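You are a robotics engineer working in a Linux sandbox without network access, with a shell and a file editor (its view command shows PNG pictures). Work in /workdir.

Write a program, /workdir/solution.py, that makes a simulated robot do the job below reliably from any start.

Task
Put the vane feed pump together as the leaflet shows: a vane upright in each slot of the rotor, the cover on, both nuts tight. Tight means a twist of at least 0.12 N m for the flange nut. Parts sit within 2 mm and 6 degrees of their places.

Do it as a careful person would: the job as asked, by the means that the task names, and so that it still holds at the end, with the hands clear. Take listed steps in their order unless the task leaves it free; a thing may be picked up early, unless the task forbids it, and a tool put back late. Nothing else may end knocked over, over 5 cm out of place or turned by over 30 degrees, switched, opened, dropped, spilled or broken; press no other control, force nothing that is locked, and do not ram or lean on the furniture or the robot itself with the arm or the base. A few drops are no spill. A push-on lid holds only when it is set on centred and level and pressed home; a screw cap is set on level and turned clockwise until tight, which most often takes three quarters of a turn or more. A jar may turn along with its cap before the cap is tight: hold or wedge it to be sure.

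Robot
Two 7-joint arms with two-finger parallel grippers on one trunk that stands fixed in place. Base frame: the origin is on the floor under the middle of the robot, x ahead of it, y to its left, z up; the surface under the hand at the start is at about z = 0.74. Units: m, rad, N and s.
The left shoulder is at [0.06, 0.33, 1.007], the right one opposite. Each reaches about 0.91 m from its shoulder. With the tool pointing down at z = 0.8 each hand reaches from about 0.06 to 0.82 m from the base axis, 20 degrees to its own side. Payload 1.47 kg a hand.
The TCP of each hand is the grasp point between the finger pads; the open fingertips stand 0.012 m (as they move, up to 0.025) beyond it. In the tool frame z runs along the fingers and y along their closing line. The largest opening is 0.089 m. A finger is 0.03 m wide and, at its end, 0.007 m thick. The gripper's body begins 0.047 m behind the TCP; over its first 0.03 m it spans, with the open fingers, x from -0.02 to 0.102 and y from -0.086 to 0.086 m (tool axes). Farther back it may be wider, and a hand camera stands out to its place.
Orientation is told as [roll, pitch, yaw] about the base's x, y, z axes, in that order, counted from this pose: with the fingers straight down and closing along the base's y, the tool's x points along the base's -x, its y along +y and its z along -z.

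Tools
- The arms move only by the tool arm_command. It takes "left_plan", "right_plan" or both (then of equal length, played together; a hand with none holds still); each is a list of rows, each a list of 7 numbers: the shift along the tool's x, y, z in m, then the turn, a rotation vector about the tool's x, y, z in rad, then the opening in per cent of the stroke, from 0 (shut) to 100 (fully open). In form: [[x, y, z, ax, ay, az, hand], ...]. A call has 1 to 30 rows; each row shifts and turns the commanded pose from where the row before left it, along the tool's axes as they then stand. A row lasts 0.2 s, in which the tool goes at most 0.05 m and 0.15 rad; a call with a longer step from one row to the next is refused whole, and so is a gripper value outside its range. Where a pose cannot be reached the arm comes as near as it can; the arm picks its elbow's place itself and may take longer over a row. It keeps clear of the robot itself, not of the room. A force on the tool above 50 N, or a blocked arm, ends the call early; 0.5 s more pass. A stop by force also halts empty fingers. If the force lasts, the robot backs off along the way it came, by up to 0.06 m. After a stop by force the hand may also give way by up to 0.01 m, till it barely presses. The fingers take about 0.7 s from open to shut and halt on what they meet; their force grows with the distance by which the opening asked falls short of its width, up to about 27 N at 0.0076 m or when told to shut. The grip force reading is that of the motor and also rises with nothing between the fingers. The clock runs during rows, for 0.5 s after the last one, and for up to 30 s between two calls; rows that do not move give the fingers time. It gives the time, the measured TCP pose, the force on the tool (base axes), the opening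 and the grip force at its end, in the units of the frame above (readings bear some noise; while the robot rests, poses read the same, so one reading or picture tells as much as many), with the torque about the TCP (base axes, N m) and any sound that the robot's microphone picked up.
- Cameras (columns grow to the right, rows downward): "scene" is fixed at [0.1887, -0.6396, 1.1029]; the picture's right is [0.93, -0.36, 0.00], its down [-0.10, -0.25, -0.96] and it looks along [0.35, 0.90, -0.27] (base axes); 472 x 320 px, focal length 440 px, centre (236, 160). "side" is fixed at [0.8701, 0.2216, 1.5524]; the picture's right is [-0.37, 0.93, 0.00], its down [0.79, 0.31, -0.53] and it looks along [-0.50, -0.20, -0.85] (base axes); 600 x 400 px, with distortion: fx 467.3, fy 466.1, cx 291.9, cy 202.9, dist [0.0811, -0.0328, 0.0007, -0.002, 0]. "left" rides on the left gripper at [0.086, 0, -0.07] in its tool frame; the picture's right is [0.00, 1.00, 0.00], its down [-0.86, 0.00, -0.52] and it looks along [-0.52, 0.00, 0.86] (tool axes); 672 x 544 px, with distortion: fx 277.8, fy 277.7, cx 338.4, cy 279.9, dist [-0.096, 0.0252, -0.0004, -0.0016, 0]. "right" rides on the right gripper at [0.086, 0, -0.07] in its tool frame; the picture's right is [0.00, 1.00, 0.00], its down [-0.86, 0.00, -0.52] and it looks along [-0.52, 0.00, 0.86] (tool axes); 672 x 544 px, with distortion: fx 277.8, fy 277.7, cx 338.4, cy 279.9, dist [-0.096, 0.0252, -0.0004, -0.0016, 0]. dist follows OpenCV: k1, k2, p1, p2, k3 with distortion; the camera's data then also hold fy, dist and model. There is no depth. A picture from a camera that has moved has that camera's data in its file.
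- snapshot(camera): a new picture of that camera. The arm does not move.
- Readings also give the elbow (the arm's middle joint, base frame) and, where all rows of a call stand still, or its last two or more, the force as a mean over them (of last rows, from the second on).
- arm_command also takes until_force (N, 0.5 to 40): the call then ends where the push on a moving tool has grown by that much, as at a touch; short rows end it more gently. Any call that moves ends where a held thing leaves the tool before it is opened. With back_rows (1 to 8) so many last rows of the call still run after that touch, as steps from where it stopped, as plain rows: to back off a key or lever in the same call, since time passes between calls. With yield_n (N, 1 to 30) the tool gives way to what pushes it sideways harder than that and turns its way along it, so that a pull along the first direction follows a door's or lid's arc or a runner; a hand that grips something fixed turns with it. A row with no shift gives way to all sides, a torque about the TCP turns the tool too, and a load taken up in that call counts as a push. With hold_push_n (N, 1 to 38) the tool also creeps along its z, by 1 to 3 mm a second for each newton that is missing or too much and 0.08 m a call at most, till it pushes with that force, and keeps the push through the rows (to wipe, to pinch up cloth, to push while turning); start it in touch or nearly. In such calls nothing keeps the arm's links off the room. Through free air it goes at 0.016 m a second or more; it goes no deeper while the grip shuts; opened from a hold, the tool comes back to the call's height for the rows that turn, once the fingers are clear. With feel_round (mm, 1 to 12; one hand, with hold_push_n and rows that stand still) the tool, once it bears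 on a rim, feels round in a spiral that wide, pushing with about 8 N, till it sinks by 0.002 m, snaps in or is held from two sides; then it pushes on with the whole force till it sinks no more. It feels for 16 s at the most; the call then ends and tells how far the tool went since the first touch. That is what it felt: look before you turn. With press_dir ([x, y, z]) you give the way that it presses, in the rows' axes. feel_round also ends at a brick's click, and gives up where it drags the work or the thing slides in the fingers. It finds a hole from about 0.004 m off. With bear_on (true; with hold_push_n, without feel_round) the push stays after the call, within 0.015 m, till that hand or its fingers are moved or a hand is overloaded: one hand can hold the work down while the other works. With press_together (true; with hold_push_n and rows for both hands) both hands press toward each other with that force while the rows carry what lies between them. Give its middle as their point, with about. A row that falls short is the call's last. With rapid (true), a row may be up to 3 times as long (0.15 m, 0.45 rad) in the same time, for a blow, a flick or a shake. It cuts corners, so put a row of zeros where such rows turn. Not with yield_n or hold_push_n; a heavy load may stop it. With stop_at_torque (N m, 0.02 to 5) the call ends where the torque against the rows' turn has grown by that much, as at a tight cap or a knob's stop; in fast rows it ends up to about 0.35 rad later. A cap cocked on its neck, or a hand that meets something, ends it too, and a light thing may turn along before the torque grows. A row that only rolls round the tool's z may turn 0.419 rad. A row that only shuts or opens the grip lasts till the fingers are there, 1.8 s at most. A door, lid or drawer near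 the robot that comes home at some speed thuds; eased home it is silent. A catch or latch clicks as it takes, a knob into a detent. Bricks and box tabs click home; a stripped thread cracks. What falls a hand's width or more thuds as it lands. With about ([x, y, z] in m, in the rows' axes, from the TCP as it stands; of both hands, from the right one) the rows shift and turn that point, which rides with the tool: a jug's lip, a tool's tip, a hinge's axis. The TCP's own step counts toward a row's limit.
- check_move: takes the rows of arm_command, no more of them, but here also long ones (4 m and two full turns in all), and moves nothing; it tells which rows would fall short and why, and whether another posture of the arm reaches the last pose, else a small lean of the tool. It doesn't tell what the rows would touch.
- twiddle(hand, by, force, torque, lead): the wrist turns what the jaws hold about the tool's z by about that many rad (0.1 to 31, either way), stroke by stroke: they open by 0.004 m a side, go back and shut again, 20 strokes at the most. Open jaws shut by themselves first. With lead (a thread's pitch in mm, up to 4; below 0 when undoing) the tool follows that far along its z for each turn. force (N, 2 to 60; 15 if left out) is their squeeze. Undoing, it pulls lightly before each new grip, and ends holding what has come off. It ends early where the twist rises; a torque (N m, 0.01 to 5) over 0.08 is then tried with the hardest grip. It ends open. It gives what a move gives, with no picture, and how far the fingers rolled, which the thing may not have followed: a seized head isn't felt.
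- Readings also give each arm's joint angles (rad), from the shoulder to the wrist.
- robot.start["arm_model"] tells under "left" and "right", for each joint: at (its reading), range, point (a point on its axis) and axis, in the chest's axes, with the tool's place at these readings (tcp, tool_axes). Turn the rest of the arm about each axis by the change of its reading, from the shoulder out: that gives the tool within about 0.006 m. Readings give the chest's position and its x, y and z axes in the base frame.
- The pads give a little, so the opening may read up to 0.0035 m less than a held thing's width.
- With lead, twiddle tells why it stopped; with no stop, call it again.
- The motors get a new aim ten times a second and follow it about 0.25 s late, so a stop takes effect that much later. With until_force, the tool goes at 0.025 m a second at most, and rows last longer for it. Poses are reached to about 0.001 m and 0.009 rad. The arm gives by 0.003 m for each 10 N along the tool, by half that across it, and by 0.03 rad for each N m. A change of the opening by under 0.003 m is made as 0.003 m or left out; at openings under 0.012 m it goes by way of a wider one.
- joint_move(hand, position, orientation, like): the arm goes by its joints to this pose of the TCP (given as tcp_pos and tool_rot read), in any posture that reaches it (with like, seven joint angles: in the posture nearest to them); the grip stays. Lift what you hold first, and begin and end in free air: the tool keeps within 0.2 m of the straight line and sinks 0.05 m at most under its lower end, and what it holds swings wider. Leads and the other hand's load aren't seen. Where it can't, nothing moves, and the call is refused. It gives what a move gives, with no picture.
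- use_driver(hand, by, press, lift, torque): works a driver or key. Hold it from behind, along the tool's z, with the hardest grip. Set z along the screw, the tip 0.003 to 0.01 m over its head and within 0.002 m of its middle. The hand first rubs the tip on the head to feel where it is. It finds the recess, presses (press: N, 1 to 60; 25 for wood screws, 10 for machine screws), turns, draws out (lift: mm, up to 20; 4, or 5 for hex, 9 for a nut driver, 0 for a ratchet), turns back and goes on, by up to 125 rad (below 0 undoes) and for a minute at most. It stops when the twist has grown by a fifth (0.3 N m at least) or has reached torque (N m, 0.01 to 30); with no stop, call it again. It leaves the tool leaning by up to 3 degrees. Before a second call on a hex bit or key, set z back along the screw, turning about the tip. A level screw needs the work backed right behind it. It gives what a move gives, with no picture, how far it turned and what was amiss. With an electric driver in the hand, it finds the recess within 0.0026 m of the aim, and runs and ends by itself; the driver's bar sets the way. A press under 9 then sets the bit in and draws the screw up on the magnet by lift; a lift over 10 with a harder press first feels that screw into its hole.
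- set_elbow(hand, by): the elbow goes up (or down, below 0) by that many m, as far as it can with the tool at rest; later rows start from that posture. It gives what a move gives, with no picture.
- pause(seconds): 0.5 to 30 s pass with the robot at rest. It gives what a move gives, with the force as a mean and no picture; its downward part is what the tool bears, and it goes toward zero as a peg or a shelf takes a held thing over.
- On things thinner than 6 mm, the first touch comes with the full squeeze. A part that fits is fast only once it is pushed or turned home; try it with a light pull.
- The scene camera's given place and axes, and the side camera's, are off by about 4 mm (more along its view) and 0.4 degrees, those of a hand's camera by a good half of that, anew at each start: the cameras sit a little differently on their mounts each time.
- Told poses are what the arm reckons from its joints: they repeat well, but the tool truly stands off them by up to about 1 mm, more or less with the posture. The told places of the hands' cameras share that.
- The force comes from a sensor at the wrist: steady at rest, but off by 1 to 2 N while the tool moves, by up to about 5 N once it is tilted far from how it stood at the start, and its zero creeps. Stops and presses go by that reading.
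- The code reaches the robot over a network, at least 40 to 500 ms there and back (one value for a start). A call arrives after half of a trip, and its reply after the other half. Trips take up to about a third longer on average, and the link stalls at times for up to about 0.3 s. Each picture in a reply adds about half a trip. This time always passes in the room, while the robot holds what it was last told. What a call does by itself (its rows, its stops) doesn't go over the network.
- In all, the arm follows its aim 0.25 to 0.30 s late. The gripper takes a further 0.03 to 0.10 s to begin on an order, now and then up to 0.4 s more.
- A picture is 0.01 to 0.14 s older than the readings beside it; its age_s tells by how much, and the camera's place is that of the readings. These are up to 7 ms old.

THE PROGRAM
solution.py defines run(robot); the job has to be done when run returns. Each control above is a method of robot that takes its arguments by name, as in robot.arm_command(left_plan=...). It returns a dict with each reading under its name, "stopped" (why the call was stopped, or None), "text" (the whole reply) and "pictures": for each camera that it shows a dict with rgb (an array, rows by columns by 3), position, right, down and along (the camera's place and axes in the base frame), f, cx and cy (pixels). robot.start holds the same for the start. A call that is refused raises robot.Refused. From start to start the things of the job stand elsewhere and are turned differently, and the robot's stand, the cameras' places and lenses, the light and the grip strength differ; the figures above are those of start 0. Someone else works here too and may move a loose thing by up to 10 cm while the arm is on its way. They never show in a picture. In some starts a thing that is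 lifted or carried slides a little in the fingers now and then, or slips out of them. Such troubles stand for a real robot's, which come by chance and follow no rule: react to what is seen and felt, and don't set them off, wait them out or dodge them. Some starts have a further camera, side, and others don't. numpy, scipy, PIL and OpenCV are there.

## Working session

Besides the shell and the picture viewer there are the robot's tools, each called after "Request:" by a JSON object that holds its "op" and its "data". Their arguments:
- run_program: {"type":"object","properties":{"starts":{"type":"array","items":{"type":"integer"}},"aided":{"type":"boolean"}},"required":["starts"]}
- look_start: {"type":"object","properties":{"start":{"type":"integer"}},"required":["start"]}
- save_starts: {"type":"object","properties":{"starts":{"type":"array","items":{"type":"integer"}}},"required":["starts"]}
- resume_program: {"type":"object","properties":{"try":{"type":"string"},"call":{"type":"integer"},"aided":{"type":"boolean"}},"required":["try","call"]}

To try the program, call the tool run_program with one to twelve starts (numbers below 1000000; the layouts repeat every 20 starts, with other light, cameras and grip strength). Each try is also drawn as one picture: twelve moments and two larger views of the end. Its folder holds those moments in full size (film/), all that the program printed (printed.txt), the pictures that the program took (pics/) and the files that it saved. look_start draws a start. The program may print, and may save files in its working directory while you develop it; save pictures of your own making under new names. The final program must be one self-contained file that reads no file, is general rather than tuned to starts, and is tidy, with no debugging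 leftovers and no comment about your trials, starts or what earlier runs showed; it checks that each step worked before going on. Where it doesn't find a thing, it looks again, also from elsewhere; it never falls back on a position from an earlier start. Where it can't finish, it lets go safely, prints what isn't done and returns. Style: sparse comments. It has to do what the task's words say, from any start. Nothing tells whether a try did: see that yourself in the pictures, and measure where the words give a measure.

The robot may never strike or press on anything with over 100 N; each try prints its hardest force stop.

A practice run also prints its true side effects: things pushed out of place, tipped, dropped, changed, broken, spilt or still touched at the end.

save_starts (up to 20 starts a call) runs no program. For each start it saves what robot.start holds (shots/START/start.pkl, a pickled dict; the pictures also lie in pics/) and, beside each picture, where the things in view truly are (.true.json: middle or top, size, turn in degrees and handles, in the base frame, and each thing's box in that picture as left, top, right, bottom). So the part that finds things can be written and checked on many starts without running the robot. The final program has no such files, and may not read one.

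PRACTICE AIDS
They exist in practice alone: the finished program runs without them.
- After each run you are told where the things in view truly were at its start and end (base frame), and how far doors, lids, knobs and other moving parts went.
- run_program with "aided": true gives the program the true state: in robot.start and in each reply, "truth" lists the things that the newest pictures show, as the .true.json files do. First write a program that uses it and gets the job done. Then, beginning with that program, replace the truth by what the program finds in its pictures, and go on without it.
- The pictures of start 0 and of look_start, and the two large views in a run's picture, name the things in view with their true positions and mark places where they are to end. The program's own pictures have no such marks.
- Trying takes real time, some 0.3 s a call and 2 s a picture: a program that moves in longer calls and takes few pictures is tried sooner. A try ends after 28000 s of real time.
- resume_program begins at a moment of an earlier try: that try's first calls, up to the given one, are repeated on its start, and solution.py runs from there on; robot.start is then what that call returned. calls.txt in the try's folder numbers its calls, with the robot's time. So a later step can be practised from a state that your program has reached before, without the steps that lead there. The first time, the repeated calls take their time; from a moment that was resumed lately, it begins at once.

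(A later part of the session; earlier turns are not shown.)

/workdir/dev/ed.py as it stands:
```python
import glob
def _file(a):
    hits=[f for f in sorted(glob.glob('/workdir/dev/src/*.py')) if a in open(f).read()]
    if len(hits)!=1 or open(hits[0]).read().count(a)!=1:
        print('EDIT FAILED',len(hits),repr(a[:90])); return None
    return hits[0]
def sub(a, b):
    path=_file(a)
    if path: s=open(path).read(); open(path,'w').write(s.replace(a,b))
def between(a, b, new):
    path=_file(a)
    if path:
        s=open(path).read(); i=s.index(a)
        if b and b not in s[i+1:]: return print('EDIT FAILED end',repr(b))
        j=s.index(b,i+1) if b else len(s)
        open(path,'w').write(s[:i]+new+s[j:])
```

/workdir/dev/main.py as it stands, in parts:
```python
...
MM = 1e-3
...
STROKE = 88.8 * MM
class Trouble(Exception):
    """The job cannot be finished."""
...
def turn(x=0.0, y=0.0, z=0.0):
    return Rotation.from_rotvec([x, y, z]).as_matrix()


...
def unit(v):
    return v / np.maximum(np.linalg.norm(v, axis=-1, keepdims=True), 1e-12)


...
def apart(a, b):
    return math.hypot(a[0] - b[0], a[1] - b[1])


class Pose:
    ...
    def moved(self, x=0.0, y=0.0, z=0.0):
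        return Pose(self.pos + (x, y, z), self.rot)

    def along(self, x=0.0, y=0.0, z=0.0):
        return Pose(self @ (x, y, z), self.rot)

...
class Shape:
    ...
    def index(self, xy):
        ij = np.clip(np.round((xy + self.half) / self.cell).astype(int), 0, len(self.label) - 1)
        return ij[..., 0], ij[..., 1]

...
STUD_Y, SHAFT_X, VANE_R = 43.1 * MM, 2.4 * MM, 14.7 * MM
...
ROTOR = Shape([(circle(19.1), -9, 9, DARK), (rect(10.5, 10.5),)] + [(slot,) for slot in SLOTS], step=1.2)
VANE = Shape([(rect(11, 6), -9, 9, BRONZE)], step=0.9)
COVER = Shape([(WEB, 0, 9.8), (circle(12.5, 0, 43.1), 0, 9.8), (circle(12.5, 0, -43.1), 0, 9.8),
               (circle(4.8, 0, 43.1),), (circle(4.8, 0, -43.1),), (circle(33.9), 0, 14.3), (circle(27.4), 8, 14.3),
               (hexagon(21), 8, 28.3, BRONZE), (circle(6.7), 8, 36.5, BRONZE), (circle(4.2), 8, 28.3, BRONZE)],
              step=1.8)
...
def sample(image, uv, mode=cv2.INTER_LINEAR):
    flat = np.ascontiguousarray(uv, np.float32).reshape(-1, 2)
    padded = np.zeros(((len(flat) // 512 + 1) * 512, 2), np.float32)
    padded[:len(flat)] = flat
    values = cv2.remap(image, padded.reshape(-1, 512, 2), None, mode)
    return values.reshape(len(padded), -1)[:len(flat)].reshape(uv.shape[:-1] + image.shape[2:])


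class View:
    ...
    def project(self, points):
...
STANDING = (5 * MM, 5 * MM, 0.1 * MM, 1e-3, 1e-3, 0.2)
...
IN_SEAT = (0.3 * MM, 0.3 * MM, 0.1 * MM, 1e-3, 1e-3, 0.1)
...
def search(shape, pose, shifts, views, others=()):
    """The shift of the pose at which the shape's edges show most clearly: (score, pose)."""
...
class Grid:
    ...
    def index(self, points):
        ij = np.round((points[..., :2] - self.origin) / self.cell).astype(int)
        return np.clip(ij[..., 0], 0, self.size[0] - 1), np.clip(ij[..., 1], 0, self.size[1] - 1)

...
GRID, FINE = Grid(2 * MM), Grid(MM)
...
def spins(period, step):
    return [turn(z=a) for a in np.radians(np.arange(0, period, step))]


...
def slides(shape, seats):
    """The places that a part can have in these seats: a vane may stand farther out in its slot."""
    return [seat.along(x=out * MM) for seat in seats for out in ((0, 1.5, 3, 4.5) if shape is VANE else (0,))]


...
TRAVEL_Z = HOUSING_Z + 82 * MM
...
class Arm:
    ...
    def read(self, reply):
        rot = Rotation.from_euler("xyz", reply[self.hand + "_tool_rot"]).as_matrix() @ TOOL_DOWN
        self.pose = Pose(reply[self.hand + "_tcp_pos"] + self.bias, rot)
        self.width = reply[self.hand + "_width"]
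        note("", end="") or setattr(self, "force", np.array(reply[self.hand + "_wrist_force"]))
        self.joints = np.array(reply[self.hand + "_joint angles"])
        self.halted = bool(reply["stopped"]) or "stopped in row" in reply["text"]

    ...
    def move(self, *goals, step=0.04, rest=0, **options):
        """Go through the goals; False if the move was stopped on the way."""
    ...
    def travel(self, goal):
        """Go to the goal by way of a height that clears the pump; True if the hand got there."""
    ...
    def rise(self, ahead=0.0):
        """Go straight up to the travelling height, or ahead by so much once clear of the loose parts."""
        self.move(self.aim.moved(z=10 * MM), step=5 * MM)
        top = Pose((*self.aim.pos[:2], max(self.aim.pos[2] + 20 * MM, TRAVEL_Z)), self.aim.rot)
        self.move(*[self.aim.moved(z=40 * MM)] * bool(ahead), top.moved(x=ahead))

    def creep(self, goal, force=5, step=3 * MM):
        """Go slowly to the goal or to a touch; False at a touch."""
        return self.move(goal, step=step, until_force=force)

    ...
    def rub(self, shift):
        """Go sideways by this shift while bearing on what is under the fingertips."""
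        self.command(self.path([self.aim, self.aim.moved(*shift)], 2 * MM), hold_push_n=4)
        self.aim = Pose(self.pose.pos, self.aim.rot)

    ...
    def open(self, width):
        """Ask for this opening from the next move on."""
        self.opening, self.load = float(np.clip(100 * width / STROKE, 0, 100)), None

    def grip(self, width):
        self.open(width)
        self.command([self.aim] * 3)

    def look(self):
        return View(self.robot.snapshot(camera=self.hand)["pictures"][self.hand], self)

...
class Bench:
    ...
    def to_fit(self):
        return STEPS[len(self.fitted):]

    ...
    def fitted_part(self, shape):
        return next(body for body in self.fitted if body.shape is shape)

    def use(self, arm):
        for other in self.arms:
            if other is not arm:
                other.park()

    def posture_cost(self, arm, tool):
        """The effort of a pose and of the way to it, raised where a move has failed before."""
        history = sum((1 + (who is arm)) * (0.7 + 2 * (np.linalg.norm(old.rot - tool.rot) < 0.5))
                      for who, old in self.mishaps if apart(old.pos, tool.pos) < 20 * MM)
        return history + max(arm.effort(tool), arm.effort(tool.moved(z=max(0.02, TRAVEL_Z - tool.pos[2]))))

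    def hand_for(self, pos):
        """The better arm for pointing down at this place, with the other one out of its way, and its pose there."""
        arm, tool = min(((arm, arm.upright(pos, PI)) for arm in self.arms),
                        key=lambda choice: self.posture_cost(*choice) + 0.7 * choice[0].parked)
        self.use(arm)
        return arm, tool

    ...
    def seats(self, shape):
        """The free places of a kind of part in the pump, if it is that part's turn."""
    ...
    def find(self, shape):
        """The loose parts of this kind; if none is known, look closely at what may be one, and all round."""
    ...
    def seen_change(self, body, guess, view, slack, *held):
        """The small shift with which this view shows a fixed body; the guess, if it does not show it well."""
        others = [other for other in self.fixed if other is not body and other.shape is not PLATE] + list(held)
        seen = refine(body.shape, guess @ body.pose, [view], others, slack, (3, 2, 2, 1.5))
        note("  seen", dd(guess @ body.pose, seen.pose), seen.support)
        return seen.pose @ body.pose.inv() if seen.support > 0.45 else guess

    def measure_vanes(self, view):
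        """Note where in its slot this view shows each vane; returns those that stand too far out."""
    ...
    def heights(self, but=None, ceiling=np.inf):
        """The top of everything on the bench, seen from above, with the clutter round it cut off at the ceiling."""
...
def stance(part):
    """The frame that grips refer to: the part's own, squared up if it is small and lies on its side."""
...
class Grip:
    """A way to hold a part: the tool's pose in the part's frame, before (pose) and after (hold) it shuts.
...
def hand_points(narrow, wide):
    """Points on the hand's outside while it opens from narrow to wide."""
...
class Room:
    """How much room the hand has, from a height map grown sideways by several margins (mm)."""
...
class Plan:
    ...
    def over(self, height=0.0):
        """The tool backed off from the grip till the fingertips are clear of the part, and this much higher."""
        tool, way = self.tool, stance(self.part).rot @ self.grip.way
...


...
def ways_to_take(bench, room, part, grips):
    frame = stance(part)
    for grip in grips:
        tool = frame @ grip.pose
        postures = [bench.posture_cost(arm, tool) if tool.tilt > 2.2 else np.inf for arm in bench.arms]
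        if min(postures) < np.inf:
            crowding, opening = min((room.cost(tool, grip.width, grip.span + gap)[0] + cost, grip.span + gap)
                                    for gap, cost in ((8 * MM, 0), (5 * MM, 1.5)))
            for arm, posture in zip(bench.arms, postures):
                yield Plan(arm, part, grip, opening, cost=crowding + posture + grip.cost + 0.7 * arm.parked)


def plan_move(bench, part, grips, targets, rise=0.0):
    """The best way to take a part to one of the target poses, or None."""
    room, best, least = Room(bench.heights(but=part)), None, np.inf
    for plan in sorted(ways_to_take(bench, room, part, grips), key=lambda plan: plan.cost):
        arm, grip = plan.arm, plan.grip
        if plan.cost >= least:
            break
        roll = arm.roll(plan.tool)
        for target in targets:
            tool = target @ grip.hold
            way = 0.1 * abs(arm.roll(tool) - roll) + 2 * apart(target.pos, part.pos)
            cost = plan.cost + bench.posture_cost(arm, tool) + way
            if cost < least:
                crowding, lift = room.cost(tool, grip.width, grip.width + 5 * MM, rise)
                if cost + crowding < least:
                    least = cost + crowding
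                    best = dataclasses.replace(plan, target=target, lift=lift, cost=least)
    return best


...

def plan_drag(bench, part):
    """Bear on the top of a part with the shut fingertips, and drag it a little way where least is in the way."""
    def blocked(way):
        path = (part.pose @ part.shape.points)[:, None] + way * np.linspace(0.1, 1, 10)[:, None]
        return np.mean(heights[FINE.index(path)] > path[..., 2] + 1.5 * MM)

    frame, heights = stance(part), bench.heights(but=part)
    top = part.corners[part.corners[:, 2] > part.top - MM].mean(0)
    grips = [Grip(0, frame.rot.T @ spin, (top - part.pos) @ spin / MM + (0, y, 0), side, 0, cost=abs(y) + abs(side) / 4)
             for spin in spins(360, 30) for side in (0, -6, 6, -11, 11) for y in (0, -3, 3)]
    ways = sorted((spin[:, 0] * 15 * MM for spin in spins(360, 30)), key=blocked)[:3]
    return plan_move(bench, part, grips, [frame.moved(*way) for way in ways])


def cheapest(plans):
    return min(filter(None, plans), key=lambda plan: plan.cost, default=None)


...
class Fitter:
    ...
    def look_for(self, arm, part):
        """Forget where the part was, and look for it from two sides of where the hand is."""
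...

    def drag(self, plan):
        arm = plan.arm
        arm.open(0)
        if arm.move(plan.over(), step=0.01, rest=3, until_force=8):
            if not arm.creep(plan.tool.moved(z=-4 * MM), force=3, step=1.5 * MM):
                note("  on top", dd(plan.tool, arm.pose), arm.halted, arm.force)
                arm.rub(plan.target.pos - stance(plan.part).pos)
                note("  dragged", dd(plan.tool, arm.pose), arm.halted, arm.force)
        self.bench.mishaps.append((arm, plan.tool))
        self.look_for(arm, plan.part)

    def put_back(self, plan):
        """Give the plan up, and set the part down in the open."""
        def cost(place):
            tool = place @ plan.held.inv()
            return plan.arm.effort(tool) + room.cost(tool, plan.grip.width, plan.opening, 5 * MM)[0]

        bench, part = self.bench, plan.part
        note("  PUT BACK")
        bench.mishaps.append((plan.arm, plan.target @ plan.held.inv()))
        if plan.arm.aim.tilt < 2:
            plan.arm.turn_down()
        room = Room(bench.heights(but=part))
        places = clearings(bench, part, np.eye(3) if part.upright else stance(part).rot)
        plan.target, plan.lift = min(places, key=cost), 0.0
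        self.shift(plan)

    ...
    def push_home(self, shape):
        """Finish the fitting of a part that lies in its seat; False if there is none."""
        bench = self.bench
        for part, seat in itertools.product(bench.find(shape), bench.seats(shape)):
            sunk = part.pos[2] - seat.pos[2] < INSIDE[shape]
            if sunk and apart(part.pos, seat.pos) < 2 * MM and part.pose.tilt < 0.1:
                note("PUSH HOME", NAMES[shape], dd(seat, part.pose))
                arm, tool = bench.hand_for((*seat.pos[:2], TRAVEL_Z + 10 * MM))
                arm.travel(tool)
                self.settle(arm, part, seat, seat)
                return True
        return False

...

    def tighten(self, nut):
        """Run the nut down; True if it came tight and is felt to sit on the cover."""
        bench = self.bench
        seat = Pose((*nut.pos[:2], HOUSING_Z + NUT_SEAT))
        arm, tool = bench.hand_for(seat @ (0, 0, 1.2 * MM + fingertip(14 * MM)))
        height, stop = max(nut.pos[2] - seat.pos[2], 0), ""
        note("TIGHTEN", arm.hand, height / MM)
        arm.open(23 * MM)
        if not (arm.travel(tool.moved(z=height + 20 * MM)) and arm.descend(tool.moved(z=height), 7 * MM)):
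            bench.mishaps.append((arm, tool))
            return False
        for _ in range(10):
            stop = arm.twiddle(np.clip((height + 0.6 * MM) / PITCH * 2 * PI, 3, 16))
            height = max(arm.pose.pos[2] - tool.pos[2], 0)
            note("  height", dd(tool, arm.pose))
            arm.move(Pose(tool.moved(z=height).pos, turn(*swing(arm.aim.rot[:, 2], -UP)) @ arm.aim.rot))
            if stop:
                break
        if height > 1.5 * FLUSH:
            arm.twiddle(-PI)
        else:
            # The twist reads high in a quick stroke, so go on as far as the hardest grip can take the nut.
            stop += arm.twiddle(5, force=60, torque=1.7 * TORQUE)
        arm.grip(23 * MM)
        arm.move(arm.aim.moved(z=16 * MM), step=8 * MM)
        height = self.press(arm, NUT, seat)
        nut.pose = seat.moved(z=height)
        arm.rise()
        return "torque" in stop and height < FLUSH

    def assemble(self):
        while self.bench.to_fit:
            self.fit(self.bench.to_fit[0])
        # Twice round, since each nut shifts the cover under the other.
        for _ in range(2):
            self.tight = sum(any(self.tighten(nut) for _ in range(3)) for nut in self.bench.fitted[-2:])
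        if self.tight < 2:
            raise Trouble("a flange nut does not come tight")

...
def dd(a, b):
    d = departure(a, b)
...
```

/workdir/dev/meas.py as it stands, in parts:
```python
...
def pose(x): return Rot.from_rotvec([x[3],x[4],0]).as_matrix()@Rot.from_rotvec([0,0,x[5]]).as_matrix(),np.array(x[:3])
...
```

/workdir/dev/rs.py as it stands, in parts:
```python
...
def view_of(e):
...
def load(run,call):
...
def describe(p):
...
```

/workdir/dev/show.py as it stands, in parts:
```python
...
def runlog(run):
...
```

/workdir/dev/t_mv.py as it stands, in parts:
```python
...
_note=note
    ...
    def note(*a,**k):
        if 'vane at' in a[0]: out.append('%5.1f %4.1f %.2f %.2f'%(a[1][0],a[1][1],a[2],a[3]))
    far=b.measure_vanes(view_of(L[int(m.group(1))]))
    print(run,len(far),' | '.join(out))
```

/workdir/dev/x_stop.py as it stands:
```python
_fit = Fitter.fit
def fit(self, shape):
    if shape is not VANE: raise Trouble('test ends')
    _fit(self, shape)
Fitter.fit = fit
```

View /workdir/dev/m0.png

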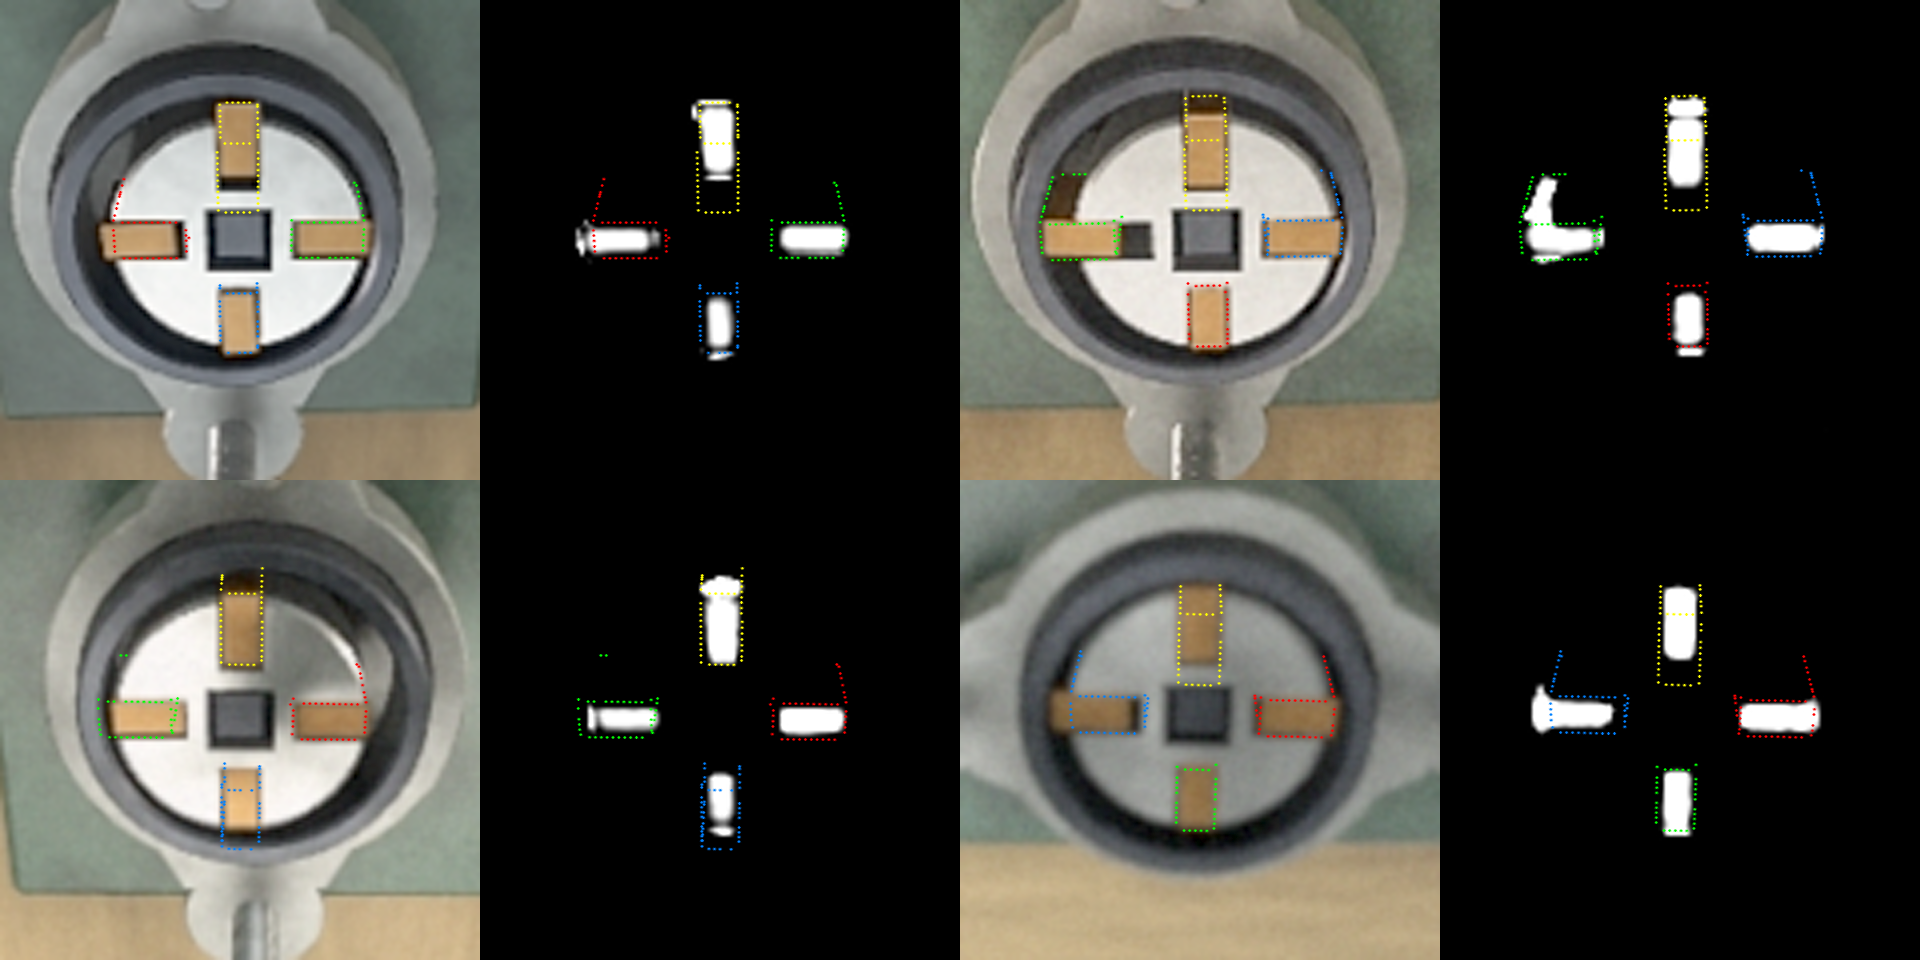

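```bash
cd /workdir/dev; cat > e1.py <<'E'
from ed import *
between('''    def measure_vanes(self, view):''','''    def heights(self''','''    def stray_vanes(self, view):
        """Note where in its slot this view shows each vane; returns those that stand too far out."""
        rotor, vanes = self.fitted_part(ROTOR), [body for body in self.fitted if body.shape is VANE]
        change = self.seen_change(rotor, self.seen_change(self.housing, Pose(), view, STANDING), view, IN_SEAT)
        top = np.array(list(itertools.product(np.linspace(-5.5, 5.5, 23), (-1, 0, 1), [9]))) * MM
        for vane in vanes:
            poses = [vane.pose.along(x=r * MM - apart(vane.pos, rotor.pos)) for r in np.arange(13.5, 20.1, 0.25)]
            warmth = [np.mean(sample(view.image, view.project(change @ pose @ top)) @ (1, 0, -1)) for pose in poses]
            vane.pose = poses[np.argmax(warmth)]
            note("  vane at", (vane.pos - rotor.pos)[:2] / MM, max(warmth))
        return [vane for vane in vanes if apart(vane.pos, rotor.pos) > VANE_R + MM]

''')
E
python3 e1.py; python3 build.py final; python3 - <<'E'
s=open('t_mv.py').read()
s=s.replace("'%5.1f %4.1f %.2f %.2f'%(a[1][0],a[1][1],a[2],a[3])","'%5.1f %5.1f %3d'%(a[1][0],a[1][1],a[2])").replace('measure_vanes','stray_vanes')
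open('t_mv.py','w').write(s)
E
cat build.py; python3 t_mv.py 0; ls /workdir/runs/034_start47
```

```text
import glob,sys,re
src=''.join(open(f).read() for f in sorted(glob.glob('/workdir/dev/src/*.py')))
quiet='\n\ndef note(*a, **k): pass\ndef dd(a, b):\n    d = departure(a, b)\n    return np.r_[d[:3] / MM, np.degrees(d[3:])]\nhd = dd\n'
open('/workdir/dev/main.py','w').write(src+quiet)
if sys.argv[1:]==['final']:
    src=''.join(l for l in src.splitlines(True) if not l.lstrip().startswith('note('))
    extra=''
else:
    extra=''.join('\n\n'+open(f).read() for f in sys.argv[1:])
open('/workdir/solution.py','w').write(src.rstrip('\n')+'\n'+extra)
014_start0 0  13.9  -0.0 106 |  -0.0 -13.6 107 | -14.0   0.0 110 |   0.0  15.0 107
015_start27 0  14.2  -0.0  94 | -14.0   0.0 100 |  -0.0 -14.4 102 |   0.0  14.9  94
015_start29 0  14.0   0.0  88 | -14.2  -0.0  94 |  -0.0  14.0  97 |   0.0 -15.0  73
015_start31 0   0.0 -14.4  88 |  14.0   0.0 101 |  -0.0  14.5 105 | -13.7  -0.0  75
015_start37 0  -0.0 -13.6 110 | -14.4   0.0 112 |  14.0  -0.0 107 |   0.0  14.2 109
017_start32 0 -14.1   0.0  97 |  14.2  -0.0  93 |  -0.0 -13.6 101 |   0.0  15.4  92
017_start37 0  -0.0 -14.1  75 | -13.4   0.0  57 |   0.0  13.7  80 |  15.2  -0.0  92
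021_start35 1   0.0 -13.6 102 | -15.5  -0.0  92 |  14.6   0.0  96 |  -0.0  16.5  97
022_start2 1  -0.0  15.7  58 |   0.0 -13.7  59 | -13.6  -0.0  43 |  14.6   0.0  69
024_start37 0 -13.9   0.0 123 |  14.7  -0.0 122 |  -0.0 -13.7 124 |   0.0  14.5 120
027_start10 0  -0.0  14.2  66 | -13.6  -0.0  49 |   0.0 -14.0  71 |  14.6   0.0  73
027_start13 0 -14.1  -0.0 109 |  13.9   0.0 107 |  -0.0  14.2 106 |   0.0 -13.9 118
027_start18 0 -14.1   0.0 119 |  13.9  -0.0 112 |  -0.0 -14.6 123 |   0.0  14.5 116
027_start19 0 -14.6   0.0  56 |  14.4  -0.0  90 |   0.0  14.2  96 |  -0.0 -14.7  74
028_start40 0 -14.0   0.0  50 |  -0.0 -14.0  64 |   0.0  14.0  56 |  14.5  -0.0  64
028_start41 0 -14.0  -0.0  81 |   0.0 -13.6  81 |  14.1   0.0  77 |  -0.0  14.5  77
028_start43 0  13.9   0.0  95 |   0.0 -14.4 100 | -14.5  -0.0 100 |  -0.0  14.5  96
028_start45 0 -14.4   0.0 108 |  14.6  -0.0 101 |   0.0  14.0 109 |  -0.0 -14.7  89
028_start46 0   0.1 -13.9  72 | -13.6  -0.1  57 |  -0.1  14.5  65 |  15.2   0.1  75
028_start48 0 -15.1  -0.0 109 |  -0.0  14.7 115 |  14.7   0.0 105 |   0.0 -15.2  89
028_start49 0 -15.4   0.0 121 |  14.1  -0.0 120 |   0.0  14.0 129 |  -0.0 -14.2 106
028_start51 0   0.0 -14.9  60 | -14.9  -0.0  58 |  -0.0  15.2  55 |  14.6   0.0  63
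028_start52 0 -14.0  -0.0  55 |  14.7   0.0 102 |   0.0 -15.1  66
028_start56 0 -13.7   0.0 110 |  14.4  -0.0 106 |  -0.0 -14.1 113 |   0.0  14.2 106
029_start72 0 -14.2   0.0 103 |  13.7  -0.0  98 |  -0.0 -13.6 101 |   0.0  14.2  97
029_start92 0 -14.2  -0.0 101 |  14.2   0.0  94 |   0.0 -13.6 100 |  -0.0  14.5  92
034_start42 0 -14.5   0.0 105 |  -0.0 -14.6 108 |  14.0  -0.0 104 |   0.0  14.2 100
034_start44 0   0.0 -13.9 110 | -14.5  -0.0 110 |  14.0   0.0 103 |  -0.0  15.1 105
034_start47 1 -15.1   0.0  87 |  14.6  -0.0  83 |  -0.0 -14.6  90 |   0.0  15.9  83
034_start50 0   0.0  15.5  56 | -14.1   0.0  45 |  -0.0 -13.9  61 |  14.4  -0.0  61
034_start53 0 -14.6  -0.0  79 |  14.1   0.0  76 |  -0.0  14.5  76 |   0.0 -13.9  82
034_start54 1  -0.0 -13.6 102 | -14.2   0.0 103 |  14.6  -0.0  97 |   0.0  16.0  97
034_start55 1   0.0 -13.6 106 | -18.5  -0.0 105 |  14.2   0.0 102 |  -0.0  14.4 102
034_start57 0  -0.0 -13.6 138 | -13.9   0.0 135 |  14.2  -0.0 129 |   0.0  14.7 127
034_start58 0  13.5  -0.0  78 | -13.6   0.0  81 |  -0.0 -13.1  75 |   0.0  14.7  80
034_start59 0 -13.9   0.0  79 |  14.0  -0.0 109 |   0.0  13.7 112 |  -0.0 -15.0  84
039_start62 1 -16.2   0.0 129 |  14.0  -0.0 128 |  -0.0 -14.5 129 |   0.0  14.2 130
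039_start64 1  -0.0 -15.0  64 | -13.9   0.0  64 |   0.0  15.9  61 |  14.6  -0.0  72
039_start74 0   0.0 -14.9  56 | -14.7  -0.0  52 |  15.0   0.0  54 |  -0.0  15.0  76
calls.txt
checks.pkl
film
film.png
fits.pkl
log.txt
pics
printed.txt
solution.py
views.pkl
```

```bash
cd /workdir; cat runs/034_start47/printed.txt | tail -30; ls start0 start0/pics; cat start0/pics/000_side.true.json 2>/dev/null | head -c 3000
```

```text
DONE 377
{'SLIP': 1, 'not there': 2, 'plan_stand': 2, 'HINT': 1, 'straighten': 2}
start0:
pics

start0/pics:
000_left.json
000_left.png
000_right.json
000_right.png
000_scene.json
000_scene.png
000_side.json
000_side.png
```

```bash
cd /workdir; ls shots | head -30; ls shots/0/pics; python3 -c "
import json
d=json.load(open('shots/0/pics/000_side.true.json'))
print(json.dumps(d)[:6000])"
```

```text
0
1
10
11
12
13
14
15
16
17
18
19
2
3
4
5
6
7
8
9
000_left.json
000_left.png
000_left.true.json
000_right.json
000_right.png
000_right.true.json
000_scene.json
000_scene.png
000_scene.true.json
000_side.json
000_side.png
000_side.true.json
{"time_s": 0.0, "things": [{"name": "liner ring", "centre": [0.601, 0.211, 0.761], "size": [0.054, 0.054, 0.018], "yaw": -92.0, "tilt": 0, "foot_top_z": [0.752, 0.77], "box": [330, 307, 362, 342]}, {"name": "slotted rotor", "centre": [0.405, 0.177, 0.761], "size": [0.039, 0.039, 0.018], "yaw": 170.0, "tilt": 0, "foot_top_z": [0.752, 0.77], "box": [351, 215, 372, 237]}, {"name": "bronze vane", "centre": [0.453, 0.137, 0.761], "size": [0.011, 0.006, 0.018], "yaw": 174.0, "tilt": 0, "foot_top_z": [0.752, 0.77], "box": [330, 235, 336, 244]}, {"name": "bronze vane", "centre": [0.638, -0.04, 0.749], "size": [0.011, 0.006, 0.018], "yaw": 155.0, "tilt": 0, "foot_top_z": [0.74, 0.758], "box": [202, 290, 211, 300]}, {"name": "bronze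 vane", "centre": [0.629, 0.09, 0.749], "size": [0.011, 0.006, 0.018], "yaw": 136.0, "tilt": 0, "foot_top_z": [0.74, 0.758], "box": [271, 312, 279, 321]}, {"name": "bronze vane", "centre": [0.47, -0.088, 0.761], "size": [0.011, 0.006, 0.018], "yaw": -66.0, "tilt": 0, "foot_top_z": [0.752, 0.77], "box": [220, 206, 227, 213]}, {"name": "feed pump cover", "centre": [0.57, -0.065, 0.77], "size": [0.111, 0.068, 0.037], "yaw": -90.0, "tilt": 0, "foot_top_z": [0.752, 0.789], "box": [183, 238, 239, 274]}, {"name": "flange nut", "centre": [0.64, 0.155, 0.748], "size": [0.018, 0.018, 0.012], "yaw": 91.0, "tilt": 99, "foot_top_z": [0.735, 0.761], "box": [302, 331, 313, 341]}, {"name": "flange nut", "centre": [0.473, 0.233, 0.758], "size": [0.018, 0.018, 0.012], "yaw": 35.0, "tilt": 0, "foot_top_z": [0.752, 0.764], "box": [374, 261, 384, 272]}, {"name": "brown carton left wall", "centre": [0.51, -0.245, 0.748], "moves": "turns", "axis": [-1.0, 0.0, 0.0], "pivot": [0.51, -0.32, 0.749], "now": 2.0, "shut_open": [90.0, 0.0], "box": [99, 174, 190, 236]}, {"name": "brown carton left bottom flap", "centre": [0.425, -0.245, 0.748], "handles": [[0.395, -0.269, 0.749]], "moves": "turns", "axis": [0.0, -1.0, 0.03], "pivot": [0.463, -0.245, 0.748], "now": 0.0, "shut_open": [90.0, 0.0], "box": [126, 148, 205, 197]}, {"name": "feed pump housing", "centre": [0.545, 0.075, 0.795], "size": [0.14, 0.11, 0.086], "yaw": -90.0, "tilt": 0, "foot_top_z": [0.752, 0.838], "box": [238, 232, 330, 311]}, {"name": "brown carton left top flap", "centre": [0.595, -0.245, 0.748], "handles": [[0.625, -0.245, 0.748]], "moves": "turns", "axis": [0.0, 1.0, -0.03], "pivot": [0.557, -0.245, 0.748], "now": 0.0, "shut_open": [90.0, 0.0], "box": [76, 210, 165, 269]}, {"name": "brown carton", "centre": [0.51, -0.275, 0.742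], "size": [0.21, 0.101, 0.004], "yaw": -90.0, "tilt": 0, "foot_top_z": [0.74, 0.743], "box": [96, 196, 191, 238]}, {"name": "short job board", "centre": [0.51, 0.075, 0.746], "size": [0.42, 0.22, 0.012], "yaw": -90.0, "tilt": 0, "foot_top_z": [0.74, 0.752], "box": [164, 178, 416, 356]}, {"name": "brown carton front bottom flap", "centre": [0.421, -0.275, 0.742], "handles": [[0.391, -0.241, 0.742]], "moves": "turns", "axis": [0.0, 1.0, 0.0], "pivot": [0.459, -0.275, 0.742], "now": 0.0, "shut_open": [90.0, 0.0], "box": [125, 148, 207, 196]}]}
```

View /workdir/start0/pics/000_side.png

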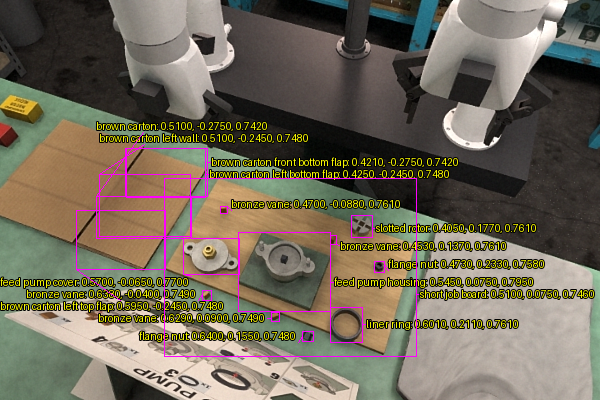

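```bash
cd /workdir/dev; cat > e1.py <<'E'
from ed import *
between('''    def stray_vanes(self, view):''','''    def heights(self''','''    def measure_vanes(self, view):
        """Note where in its slot this view shows each vane's bronze top; returns how far out each stands."""
        rotor, vanes = self.fitted_part(ROTOR), [body for body in self.fitted if body.shape is VANE]
        change = self.seen_change(rotor, self.seen_change(self.housing, Pose(), view, STANDING), view, IN_SEAT)
        top = np.array(list(itertools.product(np.linspace(-5.5, 5.5, 23), (-1, 0, 1), [9]))) * MM
        for vane in vanes:
            poses = [vane.pose.along(x=r * MM - apart(vane.pos, rotor.pos)) for r in np.arange(13.5, 20.1, 0.25)]
            warmth = [np.mean(sample(view.image, view.project(change @ pose @ top)) @ (1, 0, -1)) for pose in poses]
            vane.pose = poses[np.argmax(warmth)]
            note("  vane at", (vane.pos - rotor.pos)[:2] / MM, max(warmth))
        return {vane: apart(vane.pos, rotor.pos) - VANE_R for vane in vanes}

''')
between('''def plan_drag(bench, part):''','''def cheapest''','''def touches(part):
    """Ways to bear on the top of a part with the shut fingertips: flat, or leaning on one of their corners."""
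    frame, top = stance(part), part.corners[part.corners[:, 2] > part.top - MM].mean(0)
    flat = [(side, y, 0, 0, 0, abs(y) + abs(side) / 4) for side in (0, -6, 6, -11, 11) for y in (0, -3, 3)]
    corners = [(-12.5 * a, -6 * b, -2, 0.25 * a, -0.2 * b, 3) for a in (1, -1) for b in (1, -1)]
    for spin, (side, y, depth, pitch, roll, cost) in itertools.product(spins(360, 30), flat + corners):
        facing = spin @ turn(x=roll)
        yield Grip(0, frame.rot.T @ facing, (top - part.pos) @ facing / MM + (0, y, 0), side, depth, pitch, cost=cost)


def plan_drag(bench, part, *ways):
    """Bear on a part and drag it by one of these shifts, or else a little way where least is in the way."""
    def blocked(way):
        path = (part.pose @ part.shape.points)[:, None] + way * np.linspace(0.1, 1, 10)[:, None]
        return np.mean(heights[FINE.index(path)] > path[..., 2] + 1.5 * MM)

    heights = bench.heights(but=part)
    ways = ways or sorted((spin[:, 0] * 15 * MM for spin in spins(360, 30)), key=blocked)[:3]
    return plan_move(bench, part, touches(part), [stance(part).moved(*way) for way in ways])


''')
between('''    def drag(self, plan):''','''    def put_back''','''    def stroke(self, plan):
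        """Come down on the part with the shut fingertips and draw it along."""
        arm = plan.arm
        arm.open(0)
        if arm.move(plan.over(), step=0.01, rest=3, until_force=8):
            if not arm.creep(plan.tool.moved(z=-5 * MM), force=3, step=1.5 * MM):
                note("  on top", dd(plan.tool, arm.pose), arm.halted, arm.force)
                arm.rub(plan.target.pos - stance(plan.part).pos)
                note("  dragged", dd(plan.tool, arm.pose), arm.halted, arm.force)
        self.bench.mishaps.append((arm, plan.tool))

    def drag(self, plan):
        self.stroke(plan)
        self.look_for(plan.arm, plan.part)

''')
between('''        for part, seat in itertools.product(bench.find(shape), bench.seats(shape)):''','''            sunk =''','''        for part in bench.find(shape):
            seat = min(slides(shape, bench.seats(shape)), key=lambda seat: apart(part.pos, seat.pos))
''')
sub('''    def tighten(self, nut):''','''    def align_vanes(self):
        """Slide back the vanes that stand too far out in their slots."""
        bench, middle = self.bench, self.bench.fitted_part(ROTOR).pos
        for allowed in (0.7 * MM, MM, 1.5 * MM, 2 * MM, 3 * MM):
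            arm, tool = bench.hand_for((*middle[:2], TRAVEL_Z + 10 * MM))
            arm.open(STROKE)
            arm.travel(tool.along(x=-25 * MM))
            strays = [vane for vane, out in bench.measure_vanes(arm.look()).items() if out > allowed]
            if not strays:
                return
            for plan in filter(None, (plan_drag(bench, vane, 7 * MM * unit(middle - vane.pos)) for vane in strays)):
                note("NUDGE", plan.arm.hand, (plan.part.pos - middle) / MM, plan.cost, plan.grip.cost)
                bench.use(plan.arm)
                if plan.arm.travel(plan.over(18 * MM)):
                    self.stroke(plan)
                plan.arm.rise()
        raise Trouble("a vane does not stay in its place")

    def tighten(self, nut):''')
sub('''        while self.bench.to_fit:
''','''        while self.bench.to_fit:
            if self.bench.to_fit[0] is COVER:
                self.align_vanes()
''')
E
python3 e1.py; python3 build.py final; cat > t_x.py <<'E'
exec(open('/workdir/dev/rs.py').read())
import sys,glob,re
for run in ('034_start55','034_start47','034_start54','039_start64','022_start2'):
    d='/workdir/runs/'+run
    txt=open(d+'/log.txt').read()
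    m=re.search(r'\[v(\d+)\]  check[^\n]*\n(?:[^\n]*\n)*?(?:<\d+>)*<(\d+)>COVER plan',txt[txt.rfind('VANE plan'):])
    L,F=runlog(run)
    f,*_=load(run,int(m.group(2))); b=f.bench
    print(run,m.group(2))
    out=b.measure_vanes(view_of(L[int(m.group(1))]))
    mid=b.fitted_part(ROTOR).pos
    for v in out:
        t=time.time(); p=plan_drag(b,v,7*MM*unit(mid-v.pos)); describe(p); print(time.time()-t)
E
python3 t_x.py; cat x_run.py
```

```text
034_start55 281
  seen [ 0.3   0.19  0.02 -0.01 -0.   -0.02] 0.77
  seen [ 0.04  0.23 -0.02 -0.    0.01 -0.19] 0.9
  vane at [  0.02 -13.65] 106.37
  vane at [-18.5   -0.03] 105.77
  vane at [14.25  0.02] 102.15
  vane at [-0.02 14.4 ] 102.72
None
0.2293708324432373
None
0.23031258583068848
None
0.23005390167236328
None
0.22456002235412598
034_start47 241
  seen [-0.22  0.19 -0.03 -0.02 -0.    0.14] 0.81
  seen [ 0.18  0.07 -0.03  0.   -0.   -1.35] 0.9
  vane at [-15.15   0.  ] 87.36
  vane at [14.65 -0.  ] 83.78
  vane at [ -0.   -14.65] 90.02
  vane at [ 0.  15.9] 83.18
None
0.23345208168029785
None
0.22408103942871094
None
0.22480034828186035
None
0.22346925735473633
034_start54 173
  seen [-0.01  0.16  0.03 -0.    0.01  0.06] 0.83
  seen [ 0.16 -0.24  0.01  0.    0.    0.04] 0.92
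  vane at [ -0.02 -13.65] 102.38
  vane at [-14.25   0.02] 103.34
  vane at [14.65 -0.02] 97.27
  vane at [ 0.02 16.  ] 97.35
None
0.2181262969970703
None
0.2132127285003662
None
0.2249767780303955
None
0.2319626808166504
039_start64 758
  seen [ 0.72  0.25  0.03  0.   -0.02  0.15] 0.69
  seen [ 0.02  0.23  0.02 -0.    0.   -1.21] 0.84
  vane at [ -0. -15.] 64.91
  vane at [-13.9   0. ] 64.85
  vane at [ 0.  15.9] 61.41
  vane at [14.65 -0.  ] 72.13
None
0.26084065437316895
None
0.23828506469726562
None
0.22797155380249023
None
0.22368264198303223
022_start2 401
  seen [ 0.39 -0.24 -0.02 -0.   -0.03 -0.1 ] 0.72
  seen [ 0.03  0.07 -0.01  0.   -0.   -0.55] 0.89
  vane at [-0.03 15.75] 58.96
  vane at [  0.02 -13.75] 59.5
  vane at [-13.65  -0.02] 43.47
  vane at [14.65  0.03] 69.41
None
0.22021865844726562
None
0.21924304962158203
None
0.22081518173217773
None
0.23229551315307617
def first(robot):
    return Fitter(Counted(robot))
def run(robot):
    import traceback
    fitter = first(robot)
    try:
        if fitter.bench.board is None: fitter.bench.explore()
        fitter.assemble()
        print('DONE', fitter.robot.calls)
    except Exception as e:
        note(traceback.format_exc())
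        print('TROUBLE', repr(e), fitter.undone())
    try:
        fitter.withdraw()
    except Exception as e:
        note(traceback.format_exc())
        print('WITHDRAW', repr(e))
    text = ''.join(NOTES)
    print({w: text.count(w) for w in ('SLIP', 'DROP', 'not there', 'gone', 'plan_stand', 'plan_shift', 'plan_topple', 'plan_lay', 'plan_drag', 'NO PLAN', 'HINT', 'TOUR', 'PUSH HOME', 'felt', 'PUT BACK', 'NOT SEATED', 'straighten', 'REFUSED', 'TRAVEL') if w in text})
    dump()
```

```bash
cd /workdir/dev; cat > t_y.py <<'E'
exec(open('/workdir/dev/rs.py').read())
f,*_=load('034_start55',281); b=f.bench
v=b.fitted[3]
room=Room(b.heights(but=v))
for g in list(touches(v))[:19]:
    t=stance(v)@g.pose
    print(g.cost, round(((t@hand_points(0,0))[:,2].min()-v.top)/MM,2), room.cost(t,0,5*MM), room.cost(t,0,0.0), [b.posture_cost(a,t) for a in b.arms])
E
python3 t_y.py
```

```text
0.0 0.0 (inf, 0.0) (inf, 0.0) [0.3684263890193927, 0.35705925520092974]
3.0 0.0 (inf, 0.0) (inf, 0.0) [0.3691529521564946, 0.35642925296712963]
3.0 0.0 (inf, 0.0) (inf, 0.0) [0.3677055357785694, 0.35769433998191574]
1.5 0.0 (inf, 0.0) (inf, 0.0) [0.3672313982247973, 0.35584375169427673]
4.5 0.0 (inf, 0.0) (inf, 0.0) [0.36796027156573924, 0.3552133805714324]
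4.5 0.0 (inf, 0.0) (inf, 0.0) [0.3665083642814771, 0.3564792952340195]
1.5 0.0 (inf, 0.0) (inf, 0.0) [0.3695985393479809, 0.35825442835211596]
4.5 0.0 (inf, 0.0) (inf, 0.0) [0.37032265777957285, 0.3576249502716731]
4.5 0.0 (inf, 0.0) (inf, 0.0) [0.36888000342494354, 0.3588888995097503]
2.75 0.0 (inf, 0.0) (inf, 0.0) [0.36621775154075425, 0.35481504270062686]
5.75 0.0 (inf, 0.0) (inf, 0.0) [0.3669484398853089, 0.3541844887807744]
5.75 0.0 (inf, 0.0) (inf, 0.0) [0.36549301206637475, 0.35545084414450506]
2.75 0.0 (inf, 0.0) (inf, 0.0) [0.3705582515658105, 0.3592351340626376]
5.75 0.0 (inf, 0.0) (inf, 0.0) [0.37128023707217145, 0.35860620557276945]
5.75 0.0 (inf, 0.0) (inf, 0.0) [0.36984174407672227, 0.3598689814589906]
3 0.91 (inf, 0.0) (0, 0.0) [0.36357792975295533, 0.3596613666519047]
3 0.91 (inf, 0.0) (0, 0.0) [0.3710413171376583, 0.35218508655154973]
3 0.91 (inf, 0.0) (0, 0.0) [inf, 0.3543515941283543]
3 0.91 (inf, 0.0) (0, 0.0) [0.3656910630926213, 0.3620034652983564]
```

```bash
cd /workdir/dev; cat > e1.py <<'E'
from ed import *
sub('''            crowding, opening = min((room.cost(tool, grip.width, grip.span + gap)[0] + cost, grip.span + gap)
                                    for gap, cost in ((8 * MM, 0), (5 * MM, 1.5)))
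''','''            openings = [(grip.span + 8 * MM, 0), (grip.span + 5 * MM, 1.5)] if grip.width else [(0.0, 0)]
            crowding, opening = min((room.cost(tool, grip.width, wide)[0] + cost, wide) for wide, cost in openings)
''')
sub('''room.cost(tool, grip.width, grip.width + 5 * MM, rise)''','''room.cost(tool, grip.width, min(grip.width + 5 * MM, plan.opening), rise)''')
E
python3 e1.py; python3 build.py final; python3 t_x.py | grep -v "vane at\|seen"
```

```text
034_start55 281
right cost 3.0 3 w 0.0 part [447.51 -38.9  811.  ] tip [460.01 -37.32 826.12] lean 0.32 0.32 tilt 0 0 lift 0.0 to [447.5 -31.9 811. ]
0.19445061683654785
right cost 3.1 3 w 0.0 part [428.99 -25.28 811.  ] tip [441.49 -23.69 826.12] lean 0.32 0.32 tilt 0 0 lift 0.0 to [435.99 -25.27 811.  ]
0.16170811653137207
right cost 3.0 3 w 0.0 part [461.74 -25.23 811.  ] tip [474.24 -23.65 826.12] lean 0.32 0.32 tilt 0 0 lift 0.0 to [454.74 -25.24 811.  ]
0.15874385833740234
right cost 3.1 3 w 0.0 part [447.47 -10.85 811.  ] tip [459.97  -9.27 826.12] lean 0.32 0.32 tilt 0 0 lift 0.0 to [447.48 -17.85 811.  ]
0.15537524223327637
034_start47 241
left cost 3.0 3 w 0.0 part [532.07 -24.84 811.  ] tip [544.58 -26.42 826.12] lean 0.32 0.32 tilt 0 0 lift 0.0 to [539.07 -24.84 811.  ]
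0.15409016609191895
left cost 3.0 3 w 0.0 part [561.87 -24.84 811.  ] tip [574.38 -26.42 826.12] lean 0.32 0.32 tilt 0 0 lift 0.0 to [554.87 -24.84 811.  ]
0.15404367446899414
left cost 3.0 3 w 0.0 part [547.22 -39.49 811.  ] tip [559.72 -41.07 826.12] lean 0.32 0.32 tilt 0 0 lift 0.0 to [547.22 -32.49 811.  ]
0.1483936309814453
left cost 3.0 3 w 0.0 part [547.23  -8.94 811.  ] tip [559.73 -10.52 826.12] lean 0.32 0.32 tilt 0 0 lift 0.0 to [547.23 -15.94 811.  ]
0.14755797386169434
034_start54 173
right cost 3.0 3 w 0.0 part [497.19 -88.66 811.  ] tip [504.81 -78.63 826.12] lean 0.32 0.32 tilt 0 0 lift 0.0 to [497.2  -81.66 811.  ]
0.14768695831298828
right cost 3.0 3 w 0.0 part [482.96 -74.99 811.  ] tip [470.46 -76.57 826.12] lean 0.32 0.32 tilt 0 0 lift 0.0 to [489.96 -75.   811.  ]
0.1497805118560791
right cost 3.0 3 w 0.0 part [511.86 -75.04 811.  ] tip [504.24 -85.07 826.12] lean 0.32 0.32 tilt 0 0 lift 0.0 to [504.86 -75.02 811.  ]
0.152482271194458
right cost 3.0 3 w 0.0 part [497.23 -59.01 811.  ] tip [509.73 -57.43 826.12] lean 0.32 0.32 tilt 0 0 lift 0.0 to [497.22 -66.01 811.  ]
0.15227437019348145
039_start64 758
right cost 4.5 3 w 0.0 part [446.89  10.18 811.  ] tip [459.4   11.76 826.12] lean 0.32 0.32 tilt 0 0 lift 0.0 to [446.9   17.18 811.  ]
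0.1954641342163086
right cost 3.8 3 w 0.0 part [433.    25.19 811.  ] tip [420.5   23.61 826.12] lean 0.32 0.32 tilt 0 0 lift 0.0 to [440.    25.19 811.  ]
0.1625804901123047
right cost 4.1 3 w 0.0 part [446.9   41.08 811.  ] tip [434.4   42.66 826.12] lean 0.32 0.32 tilt 0 0 lift 0.0 to [446.9   34.08 811.  ]
0.15238690376281738
right cost 4.5 3 w 0.0 part [461.55  25.18 811.  ] tip [474.05  26.76 826.12] lean 0.32 0.32 tilt 0 0 lift 0.0 to [454.55  25.18 811.  ]
0.16006731986999512
022_start2 401
left cost 3.0 3 w 0.0 part [496.89  -8.46 811.  ] tip [509.39 -10.05 826.12] lean 0.32 0.32 tilt 0 0 lift 0.0 to [496.9  -15.46 811.  ]
0.1418764591217041
left cost 3.1 3 w 0.0 part [496.94 -37.96 811.  ] tip [509.45 -39.55 826.12] lean 0.32 0.32 tilt 0 0 lift 0.0 to [496.93 -30.96 811.  ]
0.14921045303344727
left cost 3.1 3 w 0.0 part [483.27 -24.24 811.  ] tip [495.77 -25.82 826.12] lean 0.32 0.32 tilt 0 0 lift 0.0 to [490.27 -24.23 811.  ]
0.14974331855773926
left cost 3.1 3 w 0.0 part [511.57 -24.19 811.  ] tip [524.07 -25.77 826.12] lean 0.32 0.32 tilt 0 0 lift 0.0 to [504.57 -24.2  811.  ]
0.15080952644348145
```

```bash
cd /workdir/dev; cat > e1.py <<'E'
from ed import *
sub('''        self.bench.mishaps.append((arm, plan.tool))

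    def drag(self, plan):
        self.stroke(plan)
''','''
    def drag(self, plan):
        self.stroke(plan)
        self.bench.mishaps.append((plan.arm, plan.tool))
''')
E
python3 e1.py; ./res 034_start55 281 x_stop.py; grep -n "^ *28[0-2]" /workdir/runs/034_start55/calls.txt | head
```

```text
280:280 604.8 s arm_command
281:281 605.0 s snapshot
282:282 608.7 s arm_command
```

Request:
{"op": "resume_program", "data": {"try": "034_start55", "call": 281}}

```text
start 55: the program ran to its end; ended at 629 s after 12 calls; force stops 0; side effects: none; picture: runs/042_start55/film.png
truly, at the start (base frame, m): liner ring middle [0.517, 0.104, 0.761], turned -32.0 degrees; slotted rotor middle [0.43, 0.101, 0.761], turned 83.0 degrees; bronze vane middle [0.281, 0.051, 0.749], turned -31.0 degrees; bronze vane middle [0.529, -0.03, 0.749], turned -173.0 degrees; bronze vane middle [0.284, 0.167, 0.743], turned 64.0 degrees; bronze vane middle [0.347, -0.123, 0.761], turned 68.0 degrees; feed pump cover middle [0.438, -0.174, 0.77], turned 28.0 degrees; flange nut middle [0.328, -0.074, 0.758], turned 28.0 degrees; flange nut middle [0.368, 0.139, 0.758], turned 41.0 degrees; folded grey t-shirt middle [0.423, 0.351, 0.769], turned -89.0 degrees; feed pump housing middle [0.445, -0.025, 0.795], turned -90.0 degrees; folded grey t-shirt middle [0.441, 0.356, 0.749], turned -91.0 degrees; short job board middle [0.41, -0.025, 0.746], turned -90.0 degrees; brown carton left wall middle [0.41, -0.345, 0.748], turned to 2.0 degrees (shut 90.0, open 0.0); brown carton left bottom flap middle [0.325, -0.345, 0.748], turned to 0.0 degrees (shut 90.0, open 0.0); brown carton left top flap middle [0.495, -0.345, 0.748], turned to 0.0 degrees (shut 90.0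, open 0.0)
truly, at the end (base frame, m): liner ring middle [0.446, -0.025, 0.811], turned -46.0 degrees; slotted rotor middle [0.448, -0.025, 0.811], turned 88.0 degrees; bronze vane middle [0.434, -0.024, 0.811], turned -3.0 degrees; bronze vane middle [0.462, -0.025, 0.811], turned 178.0 degrees; bronze vane middle [0.448, -0.011, 0.811], turned -91.0 degrees; bronze vane middle [0.447, -0.039, 0.811], turned 90.0 degrees; feed pump cover middle [0.438, -0.174, 0.77], turned 28.0 degrees; flange nut middle [0.328, -0.074, 0.758], turned 28.0 degrees; flange nut middle [0.368, 0.139, 0.758], turned 41.0 degrees; folded grey t-shirt middle [0.423, 0.351, 0.769], turned -89.0 degrees; brown carton left bottom flap middle [0.325, -0.345, 0.748], turned to 0.0 degrees (shut 90.0, open 0.0); brown carton front bottom flap middle [0.321, -0.375, 0.742], turned to 0.0 degrees (shut 90.0, open 0.0); brown carton left wall middle [0.41, -0.345, 0.748], turned to 2.0 degrees (shut 90.0, open 0.0); folded grey t-shirt middle [0.441, 0.356, 0.749], turned -91.0 degrees; brown carton middle [0.41, -0.375, 0.742], turned -90.0 degrees; brown carton back bottom flap middle [0.321, -0.525, 0.751], turned to 0.0 degrees (shut 90.0, open 0.0)
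truly, parts that move: brown carton left wall turns from 90 (shut) to 0 (open) degrees: 2 at the start, 2 to 2 on the way, 2 at the end; brown carton left bottom flap turns from 90 (shut) to 0 (open) degrees: 0 at the start, 0 to 0 on the way, 0 at the end; brown carton left top flap turns from 90 (shut) to 0 (open) degrees: 0 at the start, 0 to 0 on the way, 0 at the end; brown carton front bottom flap turns from 90 (shut) to 0 (open) degrees: 0 at the start, 0 to 0 on the way, 0 at the end; brown carton front top flap turns from 90 (shut) to 0 (open) degrees: 0 at the start, 0 to 0 on the way, 0 at the end; brown carton back bottom flap turns from 90 (shut) to 0 (open) degrees: 0 at the start, 0 to 0 on the way, 0 at the end
TROUBLE Trouble('test ends') fit a cover, fit a flange nut, fit a flange nut, tighten a flange nut, tighten a flange nut
{}
```

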